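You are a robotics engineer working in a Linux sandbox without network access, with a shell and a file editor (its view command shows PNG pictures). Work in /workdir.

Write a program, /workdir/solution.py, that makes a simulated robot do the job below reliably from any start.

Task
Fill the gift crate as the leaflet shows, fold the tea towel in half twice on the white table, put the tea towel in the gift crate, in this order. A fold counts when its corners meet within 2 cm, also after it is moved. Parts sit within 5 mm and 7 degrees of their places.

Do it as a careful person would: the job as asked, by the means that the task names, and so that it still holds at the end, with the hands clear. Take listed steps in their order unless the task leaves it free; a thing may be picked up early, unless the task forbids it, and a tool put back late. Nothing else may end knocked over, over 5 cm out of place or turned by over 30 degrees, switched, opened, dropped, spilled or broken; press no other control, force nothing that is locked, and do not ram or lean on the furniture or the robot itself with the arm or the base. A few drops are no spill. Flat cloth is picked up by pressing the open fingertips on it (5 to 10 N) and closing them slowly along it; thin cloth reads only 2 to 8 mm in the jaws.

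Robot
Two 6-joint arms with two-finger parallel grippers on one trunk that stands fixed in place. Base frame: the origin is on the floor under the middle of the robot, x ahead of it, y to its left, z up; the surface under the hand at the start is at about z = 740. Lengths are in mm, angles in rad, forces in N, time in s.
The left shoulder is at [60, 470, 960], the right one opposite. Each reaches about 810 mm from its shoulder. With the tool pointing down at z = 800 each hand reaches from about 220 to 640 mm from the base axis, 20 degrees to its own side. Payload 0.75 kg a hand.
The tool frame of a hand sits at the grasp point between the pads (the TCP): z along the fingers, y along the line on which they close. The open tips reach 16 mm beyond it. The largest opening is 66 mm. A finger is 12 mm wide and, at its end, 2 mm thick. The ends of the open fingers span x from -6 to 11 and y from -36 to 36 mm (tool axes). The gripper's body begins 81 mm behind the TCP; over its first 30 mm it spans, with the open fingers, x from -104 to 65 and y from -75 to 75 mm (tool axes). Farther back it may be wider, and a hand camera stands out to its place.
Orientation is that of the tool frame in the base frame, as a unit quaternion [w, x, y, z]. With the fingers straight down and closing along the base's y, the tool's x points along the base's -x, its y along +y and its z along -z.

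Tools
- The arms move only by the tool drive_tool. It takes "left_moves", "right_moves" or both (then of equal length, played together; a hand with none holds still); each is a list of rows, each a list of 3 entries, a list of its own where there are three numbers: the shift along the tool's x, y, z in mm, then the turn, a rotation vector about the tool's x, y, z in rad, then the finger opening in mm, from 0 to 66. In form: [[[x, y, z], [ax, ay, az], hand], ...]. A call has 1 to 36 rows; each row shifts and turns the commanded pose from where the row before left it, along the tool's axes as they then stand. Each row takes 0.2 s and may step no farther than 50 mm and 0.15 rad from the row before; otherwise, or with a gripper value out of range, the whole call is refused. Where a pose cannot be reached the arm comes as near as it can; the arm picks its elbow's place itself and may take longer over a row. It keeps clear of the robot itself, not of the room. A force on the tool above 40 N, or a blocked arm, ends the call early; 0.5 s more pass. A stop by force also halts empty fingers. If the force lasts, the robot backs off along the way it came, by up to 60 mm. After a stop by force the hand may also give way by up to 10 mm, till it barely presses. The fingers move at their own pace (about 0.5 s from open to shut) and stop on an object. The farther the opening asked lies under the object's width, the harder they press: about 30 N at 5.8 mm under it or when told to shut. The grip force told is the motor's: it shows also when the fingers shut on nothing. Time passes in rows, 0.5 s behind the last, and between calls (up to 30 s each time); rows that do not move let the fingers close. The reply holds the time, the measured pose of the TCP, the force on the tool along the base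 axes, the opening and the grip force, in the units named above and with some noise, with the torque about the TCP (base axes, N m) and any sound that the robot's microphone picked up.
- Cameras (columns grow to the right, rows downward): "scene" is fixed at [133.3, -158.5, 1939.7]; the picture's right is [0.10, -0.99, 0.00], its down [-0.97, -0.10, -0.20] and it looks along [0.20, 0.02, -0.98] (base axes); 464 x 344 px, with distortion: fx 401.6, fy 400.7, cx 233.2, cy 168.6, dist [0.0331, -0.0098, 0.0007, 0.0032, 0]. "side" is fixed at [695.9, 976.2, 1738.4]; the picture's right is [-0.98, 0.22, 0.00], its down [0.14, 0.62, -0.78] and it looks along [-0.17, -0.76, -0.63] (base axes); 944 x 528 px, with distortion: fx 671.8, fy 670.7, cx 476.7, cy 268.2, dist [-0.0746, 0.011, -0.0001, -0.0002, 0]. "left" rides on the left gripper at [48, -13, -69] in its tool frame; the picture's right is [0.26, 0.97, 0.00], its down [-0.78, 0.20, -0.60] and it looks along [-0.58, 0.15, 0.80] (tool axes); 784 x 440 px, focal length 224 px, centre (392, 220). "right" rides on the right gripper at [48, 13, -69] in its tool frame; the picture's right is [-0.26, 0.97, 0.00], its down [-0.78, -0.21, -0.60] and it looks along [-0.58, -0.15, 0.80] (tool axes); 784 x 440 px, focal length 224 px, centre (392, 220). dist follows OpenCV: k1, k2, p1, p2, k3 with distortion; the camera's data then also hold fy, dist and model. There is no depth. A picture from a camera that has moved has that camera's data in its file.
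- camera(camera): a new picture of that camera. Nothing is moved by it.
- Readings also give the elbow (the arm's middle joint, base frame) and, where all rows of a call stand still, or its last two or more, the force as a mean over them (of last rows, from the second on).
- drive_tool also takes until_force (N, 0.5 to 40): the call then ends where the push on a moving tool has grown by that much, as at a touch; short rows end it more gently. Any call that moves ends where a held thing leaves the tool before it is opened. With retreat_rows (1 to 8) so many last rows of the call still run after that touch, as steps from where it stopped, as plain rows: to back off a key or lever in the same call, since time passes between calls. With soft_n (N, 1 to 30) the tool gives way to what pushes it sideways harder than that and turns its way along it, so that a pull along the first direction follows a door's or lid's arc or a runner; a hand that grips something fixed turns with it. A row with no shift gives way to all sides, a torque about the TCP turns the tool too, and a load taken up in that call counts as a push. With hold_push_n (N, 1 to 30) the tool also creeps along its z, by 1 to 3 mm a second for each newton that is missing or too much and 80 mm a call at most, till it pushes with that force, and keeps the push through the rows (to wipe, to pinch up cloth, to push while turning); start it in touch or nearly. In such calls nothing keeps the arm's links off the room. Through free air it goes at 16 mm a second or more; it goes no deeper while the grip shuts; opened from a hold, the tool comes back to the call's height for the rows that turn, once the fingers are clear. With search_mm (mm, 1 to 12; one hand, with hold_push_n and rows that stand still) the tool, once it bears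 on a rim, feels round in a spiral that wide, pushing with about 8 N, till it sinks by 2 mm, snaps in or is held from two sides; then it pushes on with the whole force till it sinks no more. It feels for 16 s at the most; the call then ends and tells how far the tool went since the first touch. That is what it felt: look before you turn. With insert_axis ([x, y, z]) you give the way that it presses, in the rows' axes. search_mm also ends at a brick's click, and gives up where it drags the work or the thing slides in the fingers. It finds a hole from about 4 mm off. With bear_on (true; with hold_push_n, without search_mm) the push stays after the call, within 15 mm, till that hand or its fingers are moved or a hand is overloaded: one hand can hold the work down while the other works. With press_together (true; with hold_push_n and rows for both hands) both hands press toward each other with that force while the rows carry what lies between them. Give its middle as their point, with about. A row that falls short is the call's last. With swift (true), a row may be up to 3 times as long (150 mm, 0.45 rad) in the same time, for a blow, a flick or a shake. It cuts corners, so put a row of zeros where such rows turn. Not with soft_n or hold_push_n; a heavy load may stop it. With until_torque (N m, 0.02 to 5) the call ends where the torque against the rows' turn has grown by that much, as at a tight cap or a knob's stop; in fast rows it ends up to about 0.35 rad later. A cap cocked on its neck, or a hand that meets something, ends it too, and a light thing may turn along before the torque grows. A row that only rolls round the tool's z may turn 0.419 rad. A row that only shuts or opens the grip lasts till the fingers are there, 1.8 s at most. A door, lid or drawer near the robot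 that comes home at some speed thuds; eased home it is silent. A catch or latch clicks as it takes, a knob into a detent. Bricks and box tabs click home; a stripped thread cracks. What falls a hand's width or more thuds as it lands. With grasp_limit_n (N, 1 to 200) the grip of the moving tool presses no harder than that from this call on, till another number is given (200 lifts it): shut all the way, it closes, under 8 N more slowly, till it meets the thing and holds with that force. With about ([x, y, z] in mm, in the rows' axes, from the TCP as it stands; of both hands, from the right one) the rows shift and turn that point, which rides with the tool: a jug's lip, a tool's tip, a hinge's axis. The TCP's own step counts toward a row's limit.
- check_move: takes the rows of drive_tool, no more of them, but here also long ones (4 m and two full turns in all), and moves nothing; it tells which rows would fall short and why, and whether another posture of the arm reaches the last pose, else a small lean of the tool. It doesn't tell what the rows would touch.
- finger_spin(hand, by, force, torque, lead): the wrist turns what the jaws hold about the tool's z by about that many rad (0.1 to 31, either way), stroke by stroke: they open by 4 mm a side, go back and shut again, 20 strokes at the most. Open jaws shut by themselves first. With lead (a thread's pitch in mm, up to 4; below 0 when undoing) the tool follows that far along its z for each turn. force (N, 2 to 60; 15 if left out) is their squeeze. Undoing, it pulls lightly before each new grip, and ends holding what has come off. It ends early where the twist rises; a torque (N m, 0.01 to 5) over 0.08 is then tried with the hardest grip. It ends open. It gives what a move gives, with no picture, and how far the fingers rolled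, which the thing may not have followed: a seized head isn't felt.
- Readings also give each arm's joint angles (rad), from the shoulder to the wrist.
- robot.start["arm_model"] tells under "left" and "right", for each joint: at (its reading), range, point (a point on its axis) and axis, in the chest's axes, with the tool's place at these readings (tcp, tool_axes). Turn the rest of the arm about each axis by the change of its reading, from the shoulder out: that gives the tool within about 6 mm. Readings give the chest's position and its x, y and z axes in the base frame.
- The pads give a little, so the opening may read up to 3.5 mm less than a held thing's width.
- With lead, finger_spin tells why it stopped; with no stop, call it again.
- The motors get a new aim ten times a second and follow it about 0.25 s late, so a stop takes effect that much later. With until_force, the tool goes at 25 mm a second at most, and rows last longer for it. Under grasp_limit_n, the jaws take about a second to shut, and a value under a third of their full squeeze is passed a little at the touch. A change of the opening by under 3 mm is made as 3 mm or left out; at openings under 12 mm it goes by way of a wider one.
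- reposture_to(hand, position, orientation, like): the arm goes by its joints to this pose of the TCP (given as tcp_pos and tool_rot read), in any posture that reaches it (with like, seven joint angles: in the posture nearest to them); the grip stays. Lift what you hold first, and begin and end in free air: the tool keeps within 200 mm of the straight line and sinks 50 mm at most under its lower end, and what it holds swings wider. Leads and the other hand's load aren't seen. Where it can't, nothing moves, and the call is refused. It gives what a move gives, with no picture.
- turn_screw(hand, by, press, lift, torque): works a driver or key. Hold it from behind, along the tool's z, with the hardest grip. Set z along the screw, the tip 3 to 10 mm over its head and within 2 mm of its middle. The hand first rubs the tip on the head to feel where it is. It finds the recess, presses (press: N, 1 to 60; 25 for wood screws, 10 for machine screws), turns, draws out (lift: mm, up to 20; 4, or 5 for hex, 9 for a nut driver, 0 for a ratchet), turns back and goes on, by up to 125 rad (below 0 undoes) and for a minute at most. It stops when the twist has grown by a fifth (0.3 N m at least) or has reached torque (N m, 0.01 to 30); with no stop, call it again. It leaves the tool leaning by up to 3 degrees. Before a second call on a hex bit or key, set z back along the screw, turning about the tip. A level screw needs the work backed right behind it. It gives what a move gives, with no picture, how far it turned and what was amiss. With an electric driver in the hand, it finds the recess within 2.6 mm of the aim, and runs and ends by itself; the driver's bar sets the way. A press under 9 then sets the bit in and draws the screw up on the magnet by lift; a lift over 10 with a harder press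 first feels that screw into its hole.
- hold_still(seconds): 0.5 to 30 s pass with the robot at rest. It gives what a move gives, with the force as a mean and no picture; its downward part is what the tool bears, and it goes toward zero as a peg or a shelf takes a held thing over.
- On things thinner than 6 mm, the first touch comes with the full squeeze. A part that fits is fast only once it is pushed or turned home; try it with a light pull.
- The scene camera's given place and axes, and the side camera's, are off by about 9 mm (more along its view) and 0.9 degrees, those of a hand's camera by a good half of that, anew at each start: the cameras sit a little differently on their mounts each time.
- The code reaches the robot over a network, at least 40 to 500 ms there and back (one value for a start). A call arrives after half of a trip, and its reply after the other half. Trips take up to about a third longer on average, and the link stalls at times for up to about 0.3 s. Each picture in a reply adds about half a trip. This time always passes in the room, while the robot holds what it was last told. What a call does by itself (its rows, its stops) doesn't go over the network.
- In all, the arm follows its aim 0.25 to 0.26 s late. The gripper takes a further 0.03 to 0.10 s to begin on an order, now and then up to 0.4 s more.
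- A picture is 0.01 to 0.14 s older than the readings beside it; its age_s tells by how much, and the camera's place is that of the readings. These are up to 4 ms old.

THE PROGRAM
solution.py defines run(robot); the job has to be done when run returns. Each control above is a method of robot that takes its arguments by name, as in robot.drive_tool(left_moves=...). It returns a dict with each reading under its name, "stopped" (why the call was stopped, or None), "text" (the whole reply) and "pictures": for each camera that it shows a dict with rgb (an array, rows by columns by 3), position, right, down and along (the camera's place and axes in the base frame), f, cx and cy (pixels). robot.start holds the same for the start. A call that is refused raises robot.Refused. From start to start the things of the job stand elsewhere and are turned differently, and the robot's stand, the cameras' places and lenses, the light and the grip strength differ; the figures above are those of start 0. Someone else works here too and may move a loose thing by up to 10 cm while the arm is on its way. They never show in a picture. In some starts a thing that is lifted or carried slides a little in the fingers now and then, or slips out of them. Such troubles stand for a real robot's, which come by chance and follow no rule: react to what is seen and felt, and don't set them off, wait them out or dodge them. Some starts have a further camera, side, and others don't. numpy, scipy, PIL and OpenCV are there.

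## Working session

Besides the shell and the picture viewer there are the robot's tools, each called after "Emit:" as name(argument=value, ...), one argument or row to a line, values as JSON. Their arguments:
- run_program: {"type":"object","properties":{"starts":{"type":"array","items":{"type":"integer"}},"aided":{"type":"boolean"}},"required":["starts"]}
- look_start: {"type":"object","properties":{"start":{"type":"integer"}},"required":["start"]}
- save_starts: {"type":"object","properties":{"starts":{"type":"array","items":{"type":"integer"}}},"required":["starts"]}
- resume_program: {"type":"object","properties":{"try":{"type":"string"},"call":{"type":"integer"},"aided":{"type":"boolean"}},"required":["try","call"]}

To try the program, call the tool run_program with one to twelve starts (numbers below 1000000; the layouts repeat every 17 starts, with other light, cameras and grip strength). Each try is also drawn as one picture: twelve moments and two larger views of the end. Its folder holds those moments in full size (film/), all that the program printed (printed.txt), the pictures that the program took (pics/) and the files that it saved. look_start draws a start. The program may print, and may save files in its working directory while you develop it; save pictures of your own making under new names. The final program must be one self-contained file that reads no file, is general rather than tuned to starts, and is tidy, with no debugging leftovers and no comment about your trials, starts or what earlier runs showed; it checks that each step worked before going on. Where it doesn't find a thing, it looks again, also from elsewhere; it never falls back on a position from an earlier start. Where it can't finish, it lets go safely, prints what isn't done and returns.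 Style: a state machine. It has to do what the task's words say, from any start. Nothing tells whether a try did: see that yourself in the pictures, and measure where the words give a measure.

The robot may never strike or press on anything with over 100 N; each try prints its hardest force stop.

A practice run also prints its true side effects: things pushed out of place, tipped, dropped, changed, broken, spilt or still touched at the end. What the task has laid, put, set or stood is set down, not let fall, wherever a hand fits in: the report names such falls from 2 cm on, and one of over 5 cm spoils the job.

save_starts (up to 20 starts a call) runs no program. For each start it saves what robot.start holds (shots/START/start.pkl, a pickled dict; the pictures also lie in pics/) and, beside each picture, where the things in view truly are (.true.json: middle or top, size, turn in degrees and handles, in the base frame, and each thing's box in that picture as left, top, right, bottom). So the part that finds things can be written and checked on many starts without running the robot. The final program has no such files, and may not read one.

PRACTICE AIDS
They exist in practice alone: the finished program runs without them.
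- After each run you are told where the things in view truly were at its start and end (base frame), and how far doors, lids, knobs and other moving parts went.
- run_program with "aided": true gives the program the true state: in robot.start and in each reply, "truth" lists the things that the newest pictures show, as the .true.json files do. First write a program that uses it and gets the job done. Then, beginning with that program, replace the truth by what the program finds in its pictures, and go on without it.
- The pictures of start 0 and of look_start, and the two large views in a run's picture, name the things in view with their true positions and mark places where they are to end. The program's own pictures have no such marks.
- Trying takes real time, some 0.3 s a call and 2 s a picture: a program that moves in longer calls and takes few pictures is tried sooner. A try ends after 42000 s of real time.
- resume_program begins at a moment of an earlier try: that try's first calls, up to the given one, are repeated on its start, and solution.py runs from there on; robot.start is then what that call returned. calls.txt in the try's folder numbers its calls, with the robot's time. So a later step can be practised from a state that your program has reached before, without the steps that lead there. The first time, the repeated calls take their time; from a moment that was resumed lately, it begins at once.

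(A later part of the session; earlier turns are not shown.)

```bash
cd /workdir && cat src/e_models.py src/f_plan.py
```

```text
# --------------------------------------------------------------------------
# The rigid things of the job: their shapes, and finding them in a picture
# --------------------------------------------------------------------------

class Model(Solid):
    """A thing that is known by its outline. Its frame lies in the middle of its foot.

    `tones` tells for each part how it stands out from what is behind it (None: not at all).
    """

    def __init__(self, colour, parts, tones):
        super().__init__(*parts)
        self.colour, self.tones = colour, tones
        self.shown = [i for i, tone in enumerate(tones) if tone is not None]

    def outline(self, view, T):
        """Edges that should show with the thing at T, and their tones."""
        edges, tones = [], []
        length = max(3.5, 7 * norm(T[:3, 3] - view.eye) / view.focal[0])
        for i in self.shown:
            rim = np.concatenate([pieces(a, b, length) for a, b in self.silhouette(i, apply(inv(T), view.eye))])
            rest = view.cover([apply(T, self.parts[j]) for j in self.shown if j != i])
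            edges.append(rim[sample(rest, view.project(apply(T, rim.mean(1)))) == 0])
            tones += [self.tones[i]] * len(edges[-1])
        return np.concatenate(edges), np.reshape(tones, (-1, 3))

    def fit(self, view, guess, shift, turn, pivot=None):
        """Fit the pose in all six ways; `shift` and `turn` are its spread in the frame `pivot`."""
        pivot = pose(guess[:3, 3]) if pivot is None else pivot
        edges, tones = self.outline(view, guess)
        inside = inv(pivot) @ guess
        spread = np.r_[np.ones(3) * shift, np.ones(3) * turn]
        fit = EdgeFit(view, lambda x: apply(pivot @ twist(x) @ inside, edges), tones, spread)
        fit.pose, fit.pivot, fit.size = pivot @ twist(fit.x) @ inside, pivot, (self.high - self.low).max()
        fit.merit = fit.score * min(1, 0.3 + self.filled(view, fit.pose)) if fit.share else 0.0
        return fit

    def filled(self, view, T):
        """How much of the thing's place in the picture has its colour."""
        inside = view.cover([apply(T, self.parts[i]) for i in self.shown]) > view.hidden
        return float(view.likeness(self.colour, inside).sum() / (inside.sum() + 3))


def sweep(view, image, probes, low, high, yaws, count, cell=4.0):
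    """Level poses in an area at which the image is higher at each probe's first point than at its second."""
    border = math.ceil(np.hypot(probes[..., 0], probes[..., 1]).max() / cell) + 1
    layers = {z: view.read(image, floor_plan(vec(*low) - border * cell, vec(*high) + border * cell, cell, TABLE + z))
              for z in np.unique(probes[..., 2])}

    def around(point):
        i, j = np.round(point[:2] / cell).astype(int)
        return layers[point[2]][border + i:i - border, border + j:j - border]
    scores = np.array([sum(np.fmax(np.minimum(around(a) - around(b), 1), 0)
                           for a, b in np.dstack([apply(level((0, 0, 0), yaw), probes)[..., :2], probes[..., 2]]))
                       for yaw in yaws])
    peaks = np.argwhere((scores == ndimage.maximum_filter(scores, 9)) & (scores > 0.2 * len(probes)))
    found = []
    for k, i, j in peaks[np.argsort(-scores[tuple(peaks.T)])][:300]:
        T = level((low[0] + i * cell, low[1] + j * cell, TABLE), yaws[k])
        if len(found) < count and all(norm(gap(T, other) * (1, 1, 1, 60, 60, 60)) > 20 for other in found):
            found.append(T)
    return found


def rectangle(lo, hi, z):
    """The four sides of a level rectangle, anticlockwise."""
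    c = [(lo[0], lo[1], z), (hi[0], lo[1], z), (hi[0], hi[1], z), (lo[0], hi[1], z)]
    return list(zip(c, c[1:] + c[:1]))


class Crate(Model):
    """The crate's y axis points toward the bays of the jars."""

    OUTER, INNER, RIM, FLOOR, SLOT, SOCKET_TOP = 133.0, 125.0, 40.0, 6.0, 68.0, 34.0
    SOCKETS = {"spoon": (-108, 86.5), "dipper": (-108, 115.5)}
    BAYS = {"red": (-67.75, 99), "purple": (-13.25, 99), "yellow": (41.25, 99), "green": (96.2, 99)}

    def __init__(self):
        o, i = self.OUTER, self.INNER
        self.edges, self.edge_tones = np.zeros((0, 2, 3)), np.zeros((0, 3))
        self.lines(rectangle((-o, -o), (o, o), self.RIM), 22, ANY)
        self.lines(rectangle((-o, -o), (o, o), 1), 44, ANY)
        self.lines(rectangle((-i, -i), (i, i), self.RIM), 21, DARKER)
        self.walls = len(self.edges)
        self.boxes = [((-o, -o, 0), (o, -i, self.RIM)), ((-o, i, 0), (o, o, self.RIM)),
                      ((-o, -o, 0), (-i, o, self.RIM)), ((i, -o, 0), (o, o, self.RIM))]
        for x in -95 + 54.5 * np.arange(4):
            self.boxes.append(((x - 1.6, 75, 0), (x + 1.6, i, 28)))
            self.lines(rectangle(*self.boxes[-1], 28)[1::2], 17, LIGHTER)
        for x, y in itertools.product((-i, i - 7), (self.SLOT - 8.5, self.SLOT + 3.5)):
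            self.boxes.append(((x, y, 0), (x + 7, y + 5, 38)))
            self.lines(rectangle(*self.boxes[-1], 38), 10, LIGHTER)
        for place in self.SOCKETS.values():
            self.lines(arc(at_height(place, self.SOCKET_TOP), 9, 10), 9, LIGHTER)
            self.lines(arc(at_height(place, self.SOCKET_TOP - 1), 4.1, 6), 9, DARKER)
        super().__init__("wood", [box(*corners) for corners in self.boxes], [ANY] * 4)

    def lines(self, lines, length, tone):
        edges = np.concatenate([pieces(a, b, length) for a, b in lines])
        self.edges = np.concatenate([self.edges, edges])
        self.edge_tones = np.vstack([self.edge_tones, np.tile(tone, (len(edges), 1))])

    def outline(self, view, T):
        seen = ~behind_boxes(apply(inv(T), view.eye), self.edges.mean(1), self.boxes)
        return self.edges[seen], self.edge_tones[seen]


BROWNER = 0.6 * DARKER + 0.6 * WARMER
LID_TONES = {"red": vec(0.9, -0.9, -0.2), "purple": vec(-0.2, -0.9, 0.9),
             "yellow": vec(0.3, 0.7, -1.0), "green": vec(-1.2, 1.2, -0.2)}
SHAFT = cylinder(3.5, 0, 75, 12)

CRATE = Crate()
JARS = {colour: Model(colour, [cylinder(21.5, 44, 57, 32), cylinder(22.5, 0, 44)], [tone, None])
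        for colour, tone in LID_TONES.items()}
DIVIDER = Model("wood", [box((-124, -3, 0), (124, 3, 42))], [BROWNER])
BLOCK = Model("wood", [box((-45, -22, 0), (45, 22, 18))], [BROWNER])
SPOON = Model("wood", [SHAFT, ellipsoid((10.2, 3.5, 16.2), 88)], [DARKER] * 2)
DIPPER = Model("wood", [SHAFT, cylinder(9.5, 75, 97)], [WARMER] * 2)
HOLDER = Model("wood", [box((-45, -18, 0), (45, 18, 12))] + [cylinder(9, 12, 40) + x * EX for x in (-28, 28)],
               [WARMER] * 3)


def joined(*members):
    """One model of several, each given with its pose."""
    return Model("wood", [apply(T, part) for model, T in members for part in model.parts],
                 [tone for model, _ in members for tone in model.tones])


def best_fit(view, model, guesses, shift, turn, least=0.5):
    """The best of the fits from some guesses, or None if none shows enough of the thing."""
    best = None
    for guess in guesses:
        fit = model.fit(view, guess, shift, turn)
        worth = fit.merit * min(1, 2 * fit.used.mean())
        if worth > least:
            best, least = fit, worth
    return best


def brownness(view):
    return (view.shades @ vec(2.2, -0.5, -3.2)) * (1 - view.likeness("red"))


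def find_crate(view, low, high):
    side = [[(t, 129, Crate.RIM), (t, 119, Crate.RIM)] for t in np.linspace(-110, 110, 9)]
    probes = np.concatenate([apply(level((0, 0, 0), k * math.pi / 2), side) for k in range(4)]).round()
    guesses = sweep(view, 7 * view.shades.mean(-1), probes, low, high, np.arange(0, 90, 2) * DEG, 6, 3.0)
    return best_fit(view, CRATE, guesses, 6, 0.03, 0.36)


def find_jar(jar, view, low, high):
    probes = np.array([[r * toward(a) + 54 * UP for r in (inner, 33)]
                       for a in np.arange(12) * math.pi / 6 for inner in (7, 16)])
    guesses = sweep(view, view.likeness(jar.colour), probes, low, high, [0], 6)
    return best_fit(view, jar, guesses, (5, 5, 3), 0.02)


def find_divider(view, low, high):
    probes = np.array([[(x, 0, 32), (x, y, 32)] for x in (-115, -95, -75, -55, 55, 75, 95, 115) for y in (-26, 26)]
                      + [[(x, y, 18), (x, 3 * y, 18)] for x in (-30, 0, 30) for y in (-14, 14)], float)
    guesses = sweep(view, brownness(view), probes, low, high, np.arange(-90, 90, 3) * DEG, 8)
    return best_fit(view, DIVIDER_IN_BLOCK, guesses, (8, 8, 5), (0.03, 0.03, 0.05))


def find_holder(view, low, high):
    probes = np.array([[(x, y, 10), (x, 4 * y, 10)] for x in (-36, 0, 36) for y in (-8, 8)]
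                      + [[(x, 0, 10), (1.6 * x, 0, 10)] for x in (-38, 38)]
                      + [[(x, 0, z), (x + d, 0, z)] for x in (-28, 28) for z in (60, 98) for d in (-20, 20)], float)
    guesses = sweep(view, brownness(view), probes, low, high, np.arange(-90, 90, 12) * DEG, 8)
    guesses = [T @ level((0, 0, 0), yaw) for T in guesses for yaw in (0, math.pi)]
    return best_fit(view, FULL_HOLDER, guesses, (6, 6, 4), (0.03, 0.03, 0.12))


IN_BLOCK, IN_HOLDER = pose(6 * UP), {"spoon": pose((-28, 0, 12)), "dipper": pose((28, 0, 12))}
DIVIDER_IN_BLOCK = joined((BLOCK, pose()), (DIVIDER, IN_BLOCK))
FULL_HOLDER = joined((HOLDER, pose()), (SPOON, IN_HOLDER["spoon"]), (DIPPER, IN_HOLDER["dipper"]))


# --------------------------------------------------------------------------
# The parts of the crate as the leaflet shows them, and the ways to hold them
# --------------------------------------------------------------------------

ROUND = [level((0, 0, 0), k * math.pi / 12) for k in range(24)]
QUARTERS, TWOFOLD = ROUND[::6], ROUND[::12]


class Grip:
    """A tool pose in a part's frame, with the fingertips `depth` beyond a point of the part."""

    def __init__(self, point, yaw, lean, width, cost=0.0, final=True, depth=6.0):
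        R = downward(yaw * DEG, lean * DEG)
        self.tool = pose(point - R @ (TIP - depth * UP), R)
        self.width, self.cost, self.final = width, cost, final
        self.wide, self.ajar = min(OPEN, width + 30), width + 7


class Part:
    """`home` is its place in the crate, reached from `entry` mm above; `turns` leave it looking the same."""

    def __init__(self, name, model, home, entry, turns, grips):
        self.name, self.model, self.entry, self.turns = name, model, entry, turns
        self.home = pose(at_height(home, Crate.FLOOR))
        self.grips = [grip for grip in grips if clearance(hand(grip.width + 4), grip.tool, [(model, pose())]) > 0.5]
        self.pose = None  # where it stands, if that is known
        self.arm = self.grip = self.in_hand = None
        self.packed = False


def leaflet_parts():
    """The divider first, then the jars, then the spoon and the dipper."""
    leans = (-15, 0, 15, 25, 35, 45)
    divider = [Grip((x, 0, 31), 0, lean, 6, abs(lean - 10) / 30 - x / 6, depth=4) for lean in leans for x in (0, -30)]
    divider += [Grip((x, 0, 28), 0, lean, 6, final=False) for x, lean in
                ((-85, 35), (-85, 45), (-85, 55), (-100, 25), (-100, 35), (100, 0), (100, -20))]
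    jar = [Grip((0, 0, z), 0, lean, 44, abs(lean - 10) / 30 + z / 20) for lean in leans[1:] + (55,) for z in (42, 50)]
    shaft = [(z, lean) for z in (42, 50) for lean in (45, 55, 65, 90)]
    spoon = [Grip((0, 0, 88), 0, lean, 7, abs(lean - 25) / 30) for lean in leans]
    spoon += [Grip((0, 0, 88), 90, lean, 20, 5 + abs(lean - 25) / 30) for lean in leans]
    spoon += [Grip((0, 0, z), yaw, lean, 7, 1.0) for z, lean in shaft for yaw in range(0, 180, 15)]
    dipper = [Grip((0, 0, 86), 0, lean, 19, abs(lean - 25) / 30) for lean in leans]
    dipper += [Grip((0, 0, z), 0, lean, 7, 1.0, final=False) for z, lean in shaft]
    return ([Part("divider", DIVIDER, (0, Crate.SLOT), 34, TWOFOLD, divider)]
            + [Part(colour + " jar", JARS[colour], bay, 42, ROUND, jar) for colour, bay in Crate.BAYS.items()]
            + [Part("spoon", SPOON, Crate.SOCKETS["spoon"], 28, TWOFOLD, spoon),
               Part("dipper", DIPPER, Crate.SOCKETS["dipper"], 28, ROUND, dipper)])


# --------------------------------------------------------------------------
# Choosing grips and ways that keep clear of everything
# --------------------------------------------------------------------------

# The table, the robot's own stand and the wall; and the space kept free for the leaflet, which leans back.
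ROOM = Solid(box((100, -1100, 600), (900, 600, TABLE)), box((-200, -800, 600), (160, 800, 852)),
             box((815, -1100, 600), (950, 1100, 1500)))
LEAFLET = Solid([(x, y, TABLE + z) for x, z in ((0, 0), (135, 275), (250, 275), (250, 0)) for y in (-290, 360)])
LEAFLET_FOOT = 605.0
MEETINGS = [vec(400, 0, 880), vec(360, -50, 880), vec(360, 50, 880)]


def backed(T, distance):
    return shifted(T, -distance * T[:3, 2])


def cheapest(options):
    """The option whose first entry, its cost, is least."""
    return min(options, key=lambda option: option[0], default=(math.inf, None))


def access(arm, part, T, grip, opening, obstacles):
    """The cost of the easiest way to reach a part at T with a grip, and the part's pose turned to suit it."""
    options = []
    for turned in (T @ turn for turn in part.turns):
        tool = turned @ grip.tool
        cost = arm.strain(tool)
        if cost < math.inf:
            cost += (arm.strain(shifted(tool, (part.entry + 20) * UP)) + arm.strain(backed(tool, 50))) / 3
            options.append((cost + grip.cost, turned))
    best = (math.inf, None)
    for cost, turned in sorted(options, key=lambda option: option[0]):
        if cost >= best[0]:
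            break
        tool = turned @ grip.tool
        room = min(clearance(hand(opening), backed(tool, distance), obstacles, 12) for distance in (0, 25))
        if room > 1:
            best = cheapest([best, (cost + 4 * ramp(room, 12, 1) ** 2, turned)])
    return best


def accesses(arm, part, T, obstacles, placing):
    """(cost, grip, turned pose) for each grip with which the part can be picked at T, or placed there."""
    found = [(*access(arm, part, T, grip, grip.ajar if placing else grip.wide, obstacles), grip)
             for grip in part.grips if grip.final or not placing]
    return sorted(((cost, grip, turned) for cost, turned, grip in found if cost < math.inf), key=lambda o: o[0])


def meeting(part, giver, held, taker, grip):
    """The cost of passing the part from the grip `held` to `grip`, its pose for that, and the taker's turn."""
    best = (math.inf, None, None)
    giving = [(hand(held.wide), held.tool)]
    places = [(giver.strain(T @ held.tool) + giver.strain(backed(T @ held.tool, 50)) / 3, T)
              for T in (pose(point) @ turn for point in MEETINGS for turn in ROUND)]
    places = [place for place in places if place[0] < 3]
    for turn in part.turns[::2 if part.turns is ROUND else 1]:
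        tool = turn @ grip.tool
        room = min(clearance(hand(grip.wide), backed(tool, distance), giving) for distance in (0, 50))
        if room > 12:
            crowding = 3 * ramp(room, 30, 12) ** 2
            best = cheapest([best] + [(crowding + cost + taker.strain(T @ tool) + taker.strain(backed(T @ tool, 60)) / 3,
                                       T, turn) for cost, T in places if crowding + cost < best[0]])
    return best


def handover(part, giver, picks, taker, placings):
    """The cheapest (cost, pick, placing, meeting pose, turn) that joins a pick with a placing."""
    best = (math.inf, None)
    pairs = sorted(itertools.product(picks, placings), key=lambda pair: pair[0][0] + pair[1][0])
    for pick, placing in pairs:
        if pick[0] + placing[0] + 1.5 >= best[0]:
            break
        if norm(apply(pick[1].tool, TIP) - apply(placing[1].tool, TIP)) > 25:
            cost, T, turn = meeting(part, giver, pick[1], taker, placing[1])
            best = cheapest([best, (cost + pick[0] + placing[0], pick, placing, T, turn)])
    return best


def route(arm, T, opening, load, obstacles):
    """A path to T, lifted as far as is needed to pass the obstacles. `load` is the part in the hand."""
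    shape = hand(round(max(arm.width, opening)))

    def room(tool):
        free = clearance(shape, tool, obstacles, 25)
        return free if load is None else clearance(load.model, tool @ load.in_hand, obstacles, free)

    def raised(tool, z):
        inward = unit(at_height(arm.shoulder - tool[:3, 3], 0))
        lifted = [shifted(tool, (z - tool[2, 3]) * (UP + slope * inward)) for slope in (0, 0.4, 1)]
        return next((above for above in lifted if z > tool[2, 3] and arm.strain(above) < math.inf), tool)
    start = arm.goal
    enough, options = min(room(start), room(T)) - 1, []
    for lift in (0, 40, 80, 130, 200):
        z = min(start[2, 3], T[2, 3]) + lift
        stops = [start, raised(start, z), raised(T, z), T]
        least = min(room(tool) for A, B in zip(stops, stops[1:]) for tool in arm.between(A, B, 30))
        options.append((-least, stops))
        if least >= enough:
            break
    dbg('  route', arm.side, round(enough), [round(-o[0]) for o in options]) if len(options) > 1 else 0  # DEV
    stops, path = cheapest(options)[1], Path(arm).open(opening)
    for A, B in zip(stops, stops[1:]):
        if A is not B:
            path.swing(B, 100 if load is None else 60)
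    return path


def gaze(arm, point, distance, yaw=0.0, lean=0.25):
    """A pose from which the hand's camera sees a point past the fingers; yaw counts from the arm's own way."""
    options, way = [], heading(point - arm.shoulder)
    for more_lean, less_yaw in itertools.product((0, 0.15, -0.15, 0.3, 0.45, 0.6, 0.75), (1, 0.5, 0)):
        R = downward(way + yaw * less_yaw, lean + more_lean)
        T = pose(point - R @ (vec(48, 0, -69) + distance * unit((-0.2, 0, 1))), R)
        options.append((arm.strain(T) + 3 * abs(more_lean) + 2 * (1 - less_yaw) + 9 * ramp(T[2, 3], 880, 840), T))
    cost, T = cheapest(options)
    return T if cost < 9 or distance > 700 else gaze(arm, point, distance + 60, yaw, lean)
```

```bash
cd /workdir && cat src/g_bench.py src/h_fill.py exp/dev.py exp/e5.py exp/logger.py exp/v2.py d.sh show.py ed.py lib0.py
```

```text
# --------------------------------------------------------------------------
# The bench: what stands where, and moving and looking among it
# --------------------------------------------------------------------------

WORK_AREA = ((230, -680), (810, 520))


def near(T, reach):
    return T[:2, 3] - reach, T[:2, 3] + reach


def standing(T, z=TABLE):
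    return level(at_height(T[:3, 3], z), heading(T[:3, 0]))


class Bench(Rig):
    def __init__(self, robot):
        super().__init__(robot)
        self.parts = leaflet_parts()
        self.marks = {}  # model: landmark, for the things that stand still
        self.fixtures = {}  # model: pose, for the empty block and holder

    @property
    def crate(self):
        return self.marks[CRATE].pose

    def obstacles(self, place, without=None):
        """All that stands in the room; the leaflet can only be behind the place that is worked at."""
        found = [(ROOM, pose()), (LEAFLET, pose(EX * max(LEAFLET_FOOT, place[0, 3] + 40))), *self.fixtures.items()]
        found += [(CRATE, self.crate)] if CRATE in self.marks else []
        return found + [(part.model, part.pose) for part in self.parts if part.pose is not None and part is not without]

    def load(self, arm):
        return next((part for part in self.parts if part.arm is arm), None)

    def way(self, arm, T, opening=None):
        other = self.left if arm is self.right else self.right
        obstacles = self.obstacles(max(T, arm.goal, key=lambda end: end[0, 3]))
        obstacles.append((hand(round(other.width)), other.pose))
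        if self.load(other):
            obstacles.append((self.load(other).model, other.pose @ self.load(other).in_hand))
        return route(arm, T, arm.opening if opening is None else opening, self.load(arm), obstacles)

    def go(self, arm, T, opening=None):
        self.move(self.way(arm, T, opening))

    def aside(self, arm):
        """The way to a place where the arm covers nothing."""
        return self.way(arm, pose((280, 690 * arm.outward, 990), downward(0.3 * arm.outward)))

    def park(self):
        self.move(*map(self.aside, self.arms))

    def squeeze(self, arm, opening):
        self.move(Path(arm).open(opening).wait(1))

    def peek(self, arm, point, distance, yaw=0.0, lean=0.25):
        self.go(arm, gaze(arm, point, distance, yaw, lean), OPEN)
        return self.look(arm)

    def mark(self, model, view, fit):
        self.marks[model] = self.survey.landmark(fit.pose)
        self.sighted(view, self.marks[model], fit)

    def recognise(self, view, model, shift=4.0, turn=0.015):
        """Look for a standing thing where it was, and learn from it. Tells whether it shows there."""
        pivot = None if view.arm is None else pose(view.arm.pose[:3, 3])
        fit = model.fit(view, self.marks[model].pose, shift, turn, pivot)
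        seen = fit.merit > 0.5 and fit.used.mean() > (0.15 if model is CRATE else 0.5)
        dbg('  rec', view.arm and view.arm.side, model.colour, len(model.parts), fit.count, fit.merit, g6(fit.x)) if fit.count else 0  # DEV
        if seen:
            self.sighted(view, self.marks[model], fit)
        return seen

    def observe(self, view, first=None):
        """Learn from all the standing things in a view, beginning with one that may be far off."""
        if view.arm is not None and view.arm.width > 50:
            self.seat_camera(view)
        if first is None or self.recognise(view, first, 7.0, 0.035):
            for model in [model for model in self.marks if model is not first]:
                self.recognise(view, model)

    def search(self, find, arm=None, last=None):
        """Look for a thing where it was last, then from above, then from all around. Gives view and fit."""
        def views():
            if arm is not None:
                yield self.peek(arm, last[:3, 3], 330), near(last, 150)
            self.park()
            yield self.look(), WORK_AREA
            for x, y in itertools.product((620, 380), (330, 110, -110, -330, -550)):
                seeker, other = self.arms if y > 0 else self.arms[::-1]
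                if not self.load(seeker):
                    self.move(self.aside(other))
                    yield self.peek(seeker, vec(x, y, TABLE), 380), near(pose((x, y, 0)), 230)
        for view, area in views():
            fit = find(view, *area)
            dbg('  search', view.arm and view.arm.side, fit and fit.merit, fit and fit.pose[:3, 3])  # DEV
            if fit is not None:
                return view, fit
        raise Trouble("it is nowhere to be seen")

    def acquire(self, arm, model, find, distance):
        """First sight of a landmark by a hand whose camera may still be off by some degrees."""
        place = self.marks[model].pose
        for yaw, lean in ((0, 0.1), (0.5, 0.3), (-0.5, 0.3)):
            view = self.peek(arm, place[:3, 3], distance, yaw, lean)
            rough = find(view, *near(place, 90))
            guesses = [place]
            if rough is not None:
                turn = wrap(heading(rough.pose[:3, 0]) - heading(place[:3, 0]), math.pi / 2)
                guesses.append(level(rough.pose[:3, 3], heading(place[:3, 0]) + turn))
            fit = max((model.fit(view, guess, shift, 0.05, pose(pivot[:3, 3])) for guess in guesses
                       for shift, pivot in ((18, arm.pose), (10, guess))), key=lambda fit: fit.merit)
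            dbg('  acquire', arm.side, rough and rough.merit, fit.count, fit.merit, g6(fit.x))  # DEV
            if fit.merit > 0.45 and fit.used.mean() > 0.4:
                return view, fit
        raise Trouble("the hand's camera does not show it")

    def locate_crate(self):
        """Find the crate and which way it faces, and calibrate the right arm on it."""
        def weigh(view, fit):
            pivot = None if view.arm is None else pose(view.arm.pose[:3, 3])
            fits = [CRATE.fit(view, fit.pose @ turn, 2, 0.008, pivot) for turn in QUARTERS]
            best = max(fits, key=lambda fit: fit.merit)
            dbg('  crate', fit.count, [round(f.merit, 2) for f in fits], g6(fit.x))  # DEV
            if best.merit > 0.5:
                self.sighted(view, self.marks[CRATE], best)
            return np.array([fit.merit for fit in fits])
        self.marks.pop(CRATE, None)
        view, fit = self.search(find_crate)
        self.marks[CRATE] = self.survey.landmark(fit.pose)
        merits = weigh(view, fit) + weigh(*self.acquire(self.right, CRATE, find_crate, 330))
        for distance, yaw, lean in ((280, 0.7, 0.5), (250, 1.6, 0.1), (250, -0.6, -0.1), (220, -1.5, 0.5)):
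            view = self.peek(self.right, self.crate[:3, 3], distance, yaw, lean)
            self.seat_camera(view)
            merits += weigh(view, CRATE.fit(view, self.crate, 7, 0.035, pose(self.right.pose[:3, 3])))
        self.marks[CRATE].turn = QUARTERS[merits.argmax()]

    def check_crate(self, view):
        """Make sure that the crate stands where it did, and follow it if it has slid a little."""
        fit = CRATE.fit(view, self.crate, (4, 4, 2), 0.012, pose(view.arm.pose[:3, 3]))
        dbg('  crate', fit.count, fit.merit, g6(fit.x))  # DEV
        if fit.count < 15:
            return
        if fit.merit < 0.45:
            del self.marks[CRATE]
            raise Trouble("the crate is not where it was")
        if norm(fit.x[:2]) > 2.5 or abs(fit.x[5]) > 0.012:
            self.mark(CRATE, view, fit)
        else:
            self.sighted(view, self.marks[CRATE], fit)

    def check_load(self, view, part):
        """Make sure that the hand still holds the part, and measure how."""
        arm = part.arm
        if abs(arm.width - part.grip.width) > 4.5 + 0.05 * part.grip.width:
            raise Trouble("it is not in the fingers")
        expected = arm.pose @ part.in_hand
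        if part.model is DIVIDER:
            fit = DIVIDER.fit(view, expected, (0.1, 0.6, 1.5), 0.015, pose(apply(arm.pose, TIP), expected[:3, :3]))
        else:
            fit = part.model.fit(view, expected, (3, 0.6, 3), (0.02, 0.08, 0.02), arm.pose @ pose(TIP - 6 * UP))
        dbg('  load', part.name, arm.width, fit.count, fit.merit, g6(fit.x), 'err', err(part, fit.pose))  # DEV
        if fit.merit > 0.4:
            part.in_hand = inv(arm.pose) @ fit.pose


# --------------------------------------------------------------------------
# Filling the crate
# --------------------------------------------------------------------------

class Packer:
    def __init__(self, bench):
        self.bench = bench
        self.left, self.right = bench.arms

    def survey(self):
        """Find all the parts, and calibrate the left arm and the scene camera on them."""
        bench = self.bench
        for arm in bench.arms:
            bench.align(arm)
        bench.park()
        above = bench.look()
        finders = {DIVIDER_IN_BLOCK: find_divider, FULL_HOLDER: find_holder}
        finders.update({jar: functools.partial(find_jar, jar) for jar in JARS.values()})
        for model, find in finders.items():
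            fit = find(above, *WORK_AREA)
            bench.mark(model, *((above, fit) if fit else bench.search(find)))
        self.note_places()
        bench.locate_crate()
        bench.move(bench.aside(self.right))
        view, fit = bench.acquire(self.left, DIVIDER_IN_BLOCK, find_divider, 300)
        bench.sighted(view, bench.marks[DIVIDER_IN_BLOCK], fit)
        bench.recognise(view, FULL_HOLDER, 7, 0.03)
        bench.observe(bench.peek(self.left, fit.pose[:3, 3], 260, 0.9, 0.5), DIVIDER_IN_BLOCK)
        for yaw, lean in ((-1.6, 0.3), (-0.9, 0.0)):
            bench.go(self.left, pose((400, 80, 930), downward(yaw, lean)))
            bench.observe(bench.look(self.left), CRATE)
        self.note_places()

    def note_places(self):
        bench = self.bench
        block, holder = bench.marks[DIVIDER_IN_BLOCK].pose, bench.marks[FULL_HOLDER].pose
        bench.fixtures.update({BLOCK: block, HOLDER: holder})
        for part in bench.parts:
            if part.model is DIVIDER:
                part.pose = block @ IN_BLOCK
            else:
                part.pose = holder @ IN_HOLDER[part.name] if part.name in IN_HOLDER else bench.marks[part.model].pose
        dbg('places', *[err(p, p.pose)[:2] for p in bench.parts])  # DEV

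    def find(self, part):
        raise Trouble("lost")

    def ways(self, arm, part, T, placing):
        return accesses(arm, part, T, self.bench.obstacles(T, part), placing)

    def placings(self, part):
        return self.ways(self.right, part, self.bench.crate @ part.home, True)

    def choose_pick(self, part):
        """The arm, the grip and the turned pose with which to pick the part up."""
        placings = self.placings(part)
        cost, pick = cheapest((pick[0] + placing[0], pick) for pick in self.ways(self.right, part, part.pose, False)
                              for placing in placings if pick[1] is placing[1])
        if pick is not None:
            return (self.right, *pick[1:])
        picks = self.ways(self.left, part, part.pose, False)
        pick = cheapest(picks) if part.model in JARS.values() else handover(part, self.left, picks, self.right, placings)[1]
        if pick is None or pick[1] is None:
            raise Trouble("no hand can take it to its place")
        return (self.left, *pick[1:])

    def sight(self, arm, part, expected, shift, turn):
        """The part's pose as the hand's camera shows it."""
        view = self.bench.look(arm)
        fit = part.model.fit(view, expected, shift, turn, expected @ pose(part.model.high * UP / 2))
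        dbg('  sight', part.name, fit.count, fit.merit, g6(fit.x), 'err', err(part, fit.pose))  # DEV
        if fit.merit < 0.45:
            raise Trouble("it is not where it was")
        return fit.pose

    def close_in(self, arm, part, grip, T, shift, turn):
        """Guide the hand onto a part that is expected at T, and shut it. Gives the part's pose in the hand."""
        bench = self.bench
        bench.go(arm, backed(T @ grip.tool, 65), OPEN)
        T = self.sight(arm, part, T, shift, turn)
        bench.move(Path(arm).open(grip.wide).line(backed(T @ grip.tool, 28), 25))
        bench.settle(arm, tries=1)
        T = self.sight(arm, part, T, np.minimum(shift, 3), turn)
        bench.move(Path(arm).line(backed(T @ grip.tool, 24)).line(T @ grip.tool, 12))
        bench.settle(arm, within=2.0, tries=1)
        bench.squeeze(arm, 0)
        dbg('  closed', arm.width, g6(gap(T @ grip.tool, arm.pose)))  # DEV
        if abs(arm.width - grip.width) > 4.5:
            raise Trouble("the fingers missed it")
        held = inv(arm.pose) @ T
        return shifted(held, -EY * apply(held @ grip.tool, TIP)[1])

    def pick(self, part):
        bench = self.bench
        arm, grip, T = self.choose_pick(part)
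        dbg('pick', part.name, arm.side, gs(grip))  # DEV
        idle = self.left if arm is self.right else self.right
        if norm(idle.pose[:3, 3] - T[:3, 3]) < 450:
            bench.move(bench.aside(idle))
        part.in_hand = self.close_in(arm, part, grip, T, vec(7, 7, 2), vec(0.015, 0.015, 0.02))
        part.arm, part.grip, part.pose = arm, grip, None
        bench.marks.pop(DIVIDER_IN_BLOCK if part.model is DIVIDER else FULL_HOLDER if part.name in IN_HOLDER else part.model, None)
        bench.move(Path(arm).by(8 * UP).by(40 * UP, 14))
        bench.check_load(bench.look(arm), part)

    def hand_over(self, part):
        bench, giver, taker = self.bench, self.left, self.right
        plan = handover(part, giver, [(0, part.grip)], taker, self.placings(part))
        if plan[1] is None:
            raise Trouble("the hands cannot pass it on")
        _, _, (_, grip, _), T, turn = plan
        dbg('hand over', gs(grip), plan[0], T[:3, 3], heading(T[:3, 0]), heading(turn[:3, 0]))  # DEV
        bench.go(giver, T @ inv(part.in_hand))
        bench.check_load(bench.look(giver), part)
        T = giver.pose @ part.in_hand @ turn
        if part.model is DIVIDER:
            free_end = -np.sign(apply(inv(T), giver.pose[:3, 3])[0]) * 115 * EX
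            bench.go(taker, backed(T @ pose(free_end) @ grip.tool, 65), OPEN)
            T = self.sight(taker, part, T, 4.0, 0.02)
        held = self.close_in(taker, part, grip, T, vec(0.5 if part.model is DIVIDER else 4, 4, 3), 0.02)
        bench.squeeze(giver, part.grip.wide)
        part.arm, part.grip, part.in_hand = taker, grip, held
        bench.move(Path(giver).line(backed(giver.goal, 60), 25))

    def relay(self, part):
        raise Trouble("relay")

    def sink(self, arm, part, T):
        """Lower the part to T, stirring it gently where it meets an edge."""
        seat = T @ inv(part.in_hand)
        height, stuck = gap(seat, arm.pose)[2], 0
        while height > 1.0 and stuck < 10:
            press = 5 if height > part.entry - 8 else 14
            low = shifted(seat, max(height - press, -2.5) * UP)
            path = Path(arm).correct(0.8, height=False).line(low, press / 3)
            for i in range(1, 25 if stuck > 1 else 0):
                phase, size = i * math.pi / 12, 0.4 * stuck
                stir = size * vec(1.5 * math.sin(phase), math.sin(4 * phase), 0, 0, 0, 0.006 * math.sin(3 * phase))
                path.add(T @ twist(stir) @ inv(T) @ low)
            self.bench.move(path)
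            before, height = height, gap(seat, arm.pose)[2]
            dbg('  sink', stuck, g6(gap(seat, arm.pose)), arm.force)  # DEV
            stuck = stuck + 1 if height > before - 2 else 0
            if stuck and height < 8:
                return
        if stuck:
            raise Trouble("it does not go in")

    def place(self, part):
        bench, arm = self.bench, part.arm
        home = bench.crate @ part.home
        cost, turned = access(arm, part, home, part.grip, part.grip.ajar, bench.obstacles(home))
        if turned is None:
            raise Trouble("its place is out of reach")
        home = inv(bench.crate) @ turned
        dbg('place', part.name, cost)  # DEV

        def above(height):
            return shifted(bench.crate @ home, (part.entry + height) * UP) @ inv(part.in_hand)
        bench.move(bench.way(arm, above(25)), bench.aside(self.left))
        for height in (6, 3):
            view = bench.look(arm)
            bench.check_load(view, part)
            view.hidden |= view.cover([apply(arm.pose @ part.in_hand, piece) for piece in part.model.parts], 3)
            bench.check_crate(view)
            bench.move(Path(arm).line(above(height), 10))
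            bench.settle(arm, within=0.8)
        self.sink(arm, part, bench.crate @ home)
        bench.squeeze(arm, part.grip.ajar)
        part.arm, part.pose = None, bench.crate @ home
        bench.move(Path(arm).line(backed(arm.goal, 25), 12).open(OPEN).line(backed(shifted(arm.goal, 20 * UP), 70)))

    def verify(self, part):
        """See that the part sits in its place."""
        bench = self.bench
        view = bench.look(self.right)
        bench.check_crate(view)
        home = bench.crate @ part.home
        fit = part.model.fit(view, home, (2.5, 2.5, 2), 0.02)
        dbg('verify', part.name, fit.count, fit.merit, g6(fit.x), 'true', seat_err(part))  # DEV
        part.packed = True

NAMES = {'red jar': 'rhubarb sauce jar', 'purple jar': 'chia jam jar', 'yellow jar': 'maple syrup jar', 'green jar': 'chutney jar', 'divider': 'crate divider', 'spoon': 'jam spoon', 'dipper': 'syrup dipper'}
def g6(g): return np.r_[g[:3], g[3:] / DEG].round(1)
def gs(g): return '%s/%d/w%d' % (apply(g.tool, TIP).round(), round(math.acos(-g.tool[2, 2]) / DEG), g.width)
def err(part, T):
    t = LOG.truth.get(NAMES[part.name])
    if not t: return '--'
    return np.r_[apply(T, part.model.high * UP / 2) - t['centre'], wrap(heading(T[:3, 0]) / DEG - t['yaw'], 180) * (part.turns is TWOFOLD), math.acos(min(1, T[2, 2])) / DEG, t['tilt']].round(1)
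def seat_err(part):
    t, c = LOG.truth.get(NAMES[part.name]), LOG.truth.get('gift crate')
    if not t: return '--'
    C = level(at_height(c['centre'], 740), c['yaw'] * DEG)
    return np.r_[apply(inv(C @ part.home), t['centre']) - part.model.high * UP / 2, wrap(t['yaw'] - c['yaw'], 180), t['tilt']].round(1)

def run(robot):
    bench = Bench(robot); P = Packer(bench)
    try:
        P.survey()
        for part in bench.parts:
            if part.model in JARS.values() and P.choose_pick(part)[0] is bench.left: continue
            P.pick(part)
            if part.arm is bench.left: P.hand_over(part)
            P.place(part); P.verify(part)
    except Exception as e:
        import traceback; dbg(traceback.format_exc()); print(repr(e)[:200])
        bench.look(bench.left); bench.look(bench.right)

import pickle as _pk, time as _time
np.set_printoptions(precision=2, suppress=True, linewidth=200)
class _Log:
    def __init__(s, robot):
        s._r = robot; s.start = robot.start; s.Refused = robot.Refused; s.n = 0
        s.f = open('log.pkl', 'wb'); s.t0 = _time.time(); s.truth = {}; s.now = 0
        import os; os.makedirs('im', exist_ok=True)
        s._put('start', {}, robot.start)
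    def _put(s, name, kw, r):
        d = dict(r); d['pictures'] = {}
        s.now = r.get('time_s', s.now)
        for t in r.get('truth') or []: s.truth[t['name'] + ('_top' if 'top' in t else '')] = t
        for c, p in (r.get('pictures') or {}).items():
            fn = 'im/%03d_%s.png' % (s.n, c); cv2.imwrite(fn, np.ascontiguousarray(p['rgb'][..., ::-1]))
            d['pictures'][c] = dict(p, rgb=fn)
        _pk.dump((s.n, name, kw, d, _time.time() - s.t0), s.f); s.f.flush()
    def __getattr__(s, name):
        def call(**kw):
            r = getattr(s._r, name)(**kw); s.n += 1; s._put(name, kw, r); return r
        return call
_run = run
def run(robot):
    global LOG
    LOG = _Log(robot); print('began', _time.strftime('%H:%M:%S'))
    try: _run(LOG)
    finally: print('ended', _time.strftime('%H:%M:%S'), 'real', round(_time.time() - LOG.t0), 'cpu', round(_time.process_time()), 'sim', LOG.now)
_dbg = None
def dbg(*a):
    global _dbg
    if _dbg is None: _dbg = open('dbg.txt', 'w')
    print('[%d %.0fs]' % (LOG.n, LOG.now), *[round(float(x), 2) if isinstance(x, (float, np.floating)) else x for x in a], file=_dbg, flush=True)
_views = []
_look = Rig.look
def _look2(self, arm=None):
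    v = _look(self, arm); v.n = LOG.n
    _views.append((LOG.n, v.placed, v.owner, v.T.copy(), np.packbits(v.hidden > 0), None if arm is None else arm.pose)); return v
Rig.look = _look2
_run2 = run
def run(robot):
    try: _run2(robot)
    finally: _pk.dump({n: (pl(o.error), T, h, P) for n, pl, o, T, h, P in _views}, open('views.pkl', 'wb'))
import sys; sys.path.insert(0,"/workdir")
from lib0 import *
for _f in sorted(glob.glob('src/*.py')): exec(compile(open(_f).read(),_f,'exec'))
exec('def tool'+open('exp/v1.py').read().split('def tool')[1])
def g6(g): return np.r_[g[:3], g[3:] / DEG].round(1)
def calviews(d,final=True,only=None):
    "dict n -> calibrated View (with .cam .tool .truth .read)"
    C=pickle.load(open(f'runs/{d}/views.pkl','rb'));out={};th={}
    for n,name,kw,r,t in runlog(d):
        if 'left_tcp_pos' in r:last=r
        for t in r.get('truth') or []: th[t['name']+('_top' if 'top' in t else '')]=t
        if n in C and (only is None or n in only):
            (c,p),=r['pictures'].items();p=dict(p,rgb=rd(f'runs/{d}/'+p['rgb']));v=View(p,C[n][0 if final else 1]);v.picture=p
            v.hidden=np.unpackbits(C[n][2])[:v.hidden.size].reshape(v.hidden.shape)*255;v.cam=c;v.arm=None if c=='scene' else c;v.tool=C[n][3];v.truth=dict(th);v.rd=last;v.n=n;out[n]=v
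    return out
def tpose(t,z=740): return pose(at_height(t['centre'],z),rot(t['yaw']*DEG*UP))
def bright(im): return np.clip(im*min(2.5,200/np.percentile(im,90)),0,255).astype(np.uint8)
def rect(v,o,u,w,ur,wr,k,g=10,gamma=1):
    a,b=np.meshgrid(np.arange(ur[0],ur[1],1/k),np.arange(wr[1],wr[0],-1/k))
    px=v.project(o+a[...,None]*u+b[...,None]*w).astype(np.float32)
    im=bright(255*(np.maximum(cv2.remap(v.rgb,px,None,cv2.INTER_CUBIC),0)/255)**gamma)
    for x in range(int(np.ceil(ur[0]/g))*g,ur[1],g): im[::6,int((x-ur[0])*k)]=(0,255,0) if x else (0,0,255); cv2.putText(im,str(x),(int((x-ur[0])*k),10),0,.33,(255,0,255))
    for y in range(int(np.ceil(wr[0]/g+.01))*g,wr[1],g): im[int((wr[1]-y)*k),::6]=(0,255,0); cv2.putText(im,str(y),(0,int((wr[1]-y)*k)),0,.33,(255,0,255))
    return im
#!/bin/bash
# d.sh RUN [grep -v pattern] : compact debug log
grep -v '^    \|^  File\|Traceback' /workdir/runs/$1/dbg.txt | sed 's/  */ /g; s/\[ /[/g; s/ \]/]/g; s/-0\. /0 /g; s/\. / /g; s/\.\]/]/g' | grep -v "${2:-XXXX}"
"show.py run ncols scale pat1 pat2 ... : grid of logged pictures"
import sys;from lib0 import *
run,nc,k=sys.argv[1],int(sys.argv[2]),float(sys.argv[3]);ims=[]
for p in sys.argv[4:]:
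    if '_start' in p: run=p;continue
    fs=sorted(glob.glob(f'runs/{run}/im/*.png'))
    a,_,c=p.partition(':');lo,_,hi=a.partition('-');hi=hi or lo
    for f in fs:
        n=f.split('/')[-1]
        if int(lo)<=int(n.split('_')[0])<=int(hi) and c in n:
            im=rd(f);im=np.clip(im*min(2,200/np.percentile(im,90)),0,255).astype(np.uint8);im=up(im,k*440/im.shape[0]);cv2.putText(im,n[:-4],(3,15),0,.5,(255,255,0),1);ims.append(im)
save('tmp/a.png',grid(ims,nc))
def sub(f,a,b):
    f='/workdir/src/'+f+'.py' if '.' not in f else f
    s=open(f).read(); assert a in s,(f,a); open(f,'w').write(s.replace(a,b))
def cut(f,a,b,new):
    "replace from a up to (not including) b; b=None: to the end"
    f='/workdir/src/'+f+'.py' if '.' not in f else f
    s=open(f).read(); i=s.index(a); j=s.index(b,i+1) if b else len(s); open(f,'w').write(s[:i]+new+s[j:])
import pickle, json, glob, numpy as np, cv2
def load(s):
    st=pickle.load(open(f'shots/{s}/start.pkl','rb'))
    th={}
    for f in sorted(glob.glob(f'shots/{s}/pics/*.true.json')):
        for t in json.load(open(f))['things']:
            th[t['name']+('_top' if 'top' in t else '')]=t
    return st,th
def save(n,im): cv2.imwrite(n,np.ascontiguousarray(im[...,::-1]) if im.ndim==3 else im)
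def grid(ims,nc):
    h=max(i.shape[0] for i in ims);w=max(i.shape[1] for i in ims)
    nr=(len(ims)+nc-1)//nc
    o=np.zeros((h*nr,w*nc,3),np.uint8)
    for k,i in enumerate(ims):
        if i.ndim==2: i=np.dstack([i]*3)
        o[k//nc*h:k//nc*h+i.shape[0],k%nc*w:k%nc*w+i.shape[1]]=i
    return o
def runlog(d):
    out=[]
    with open(f'runs/{d}/log.pkl','rb') as f:
        while True:
            try: out.append(pickle.load(f))
            except EOFError: break
    return out
def views(d):
    "pictures with the last readings: list of (n, cam, pic, readings)"
    out=[];last=None
    for n,name,kw,r,t in runlog(d):
        if 'left_tcp_pos' in r: last=r
        for c,p in r['pictures'].items():
            out.append((n,c,dict(p,rgb=cv2.imread(f'runs/{d}/'+p['rgb'])[...,::-1].copy()),last))
    return out
def rd(f): return cv2.imread(f)[...,::-1].copy()
def up(im,k): return cv2.resize(np.ascontiguousarray(im),None,fx=k,fy=k,interpolation=cv2.INTER_CUBIC if k>1 else cv2.INTER_AREA)
np.set_printoptions(precision=2, suppress=True, linewidth=200)
```

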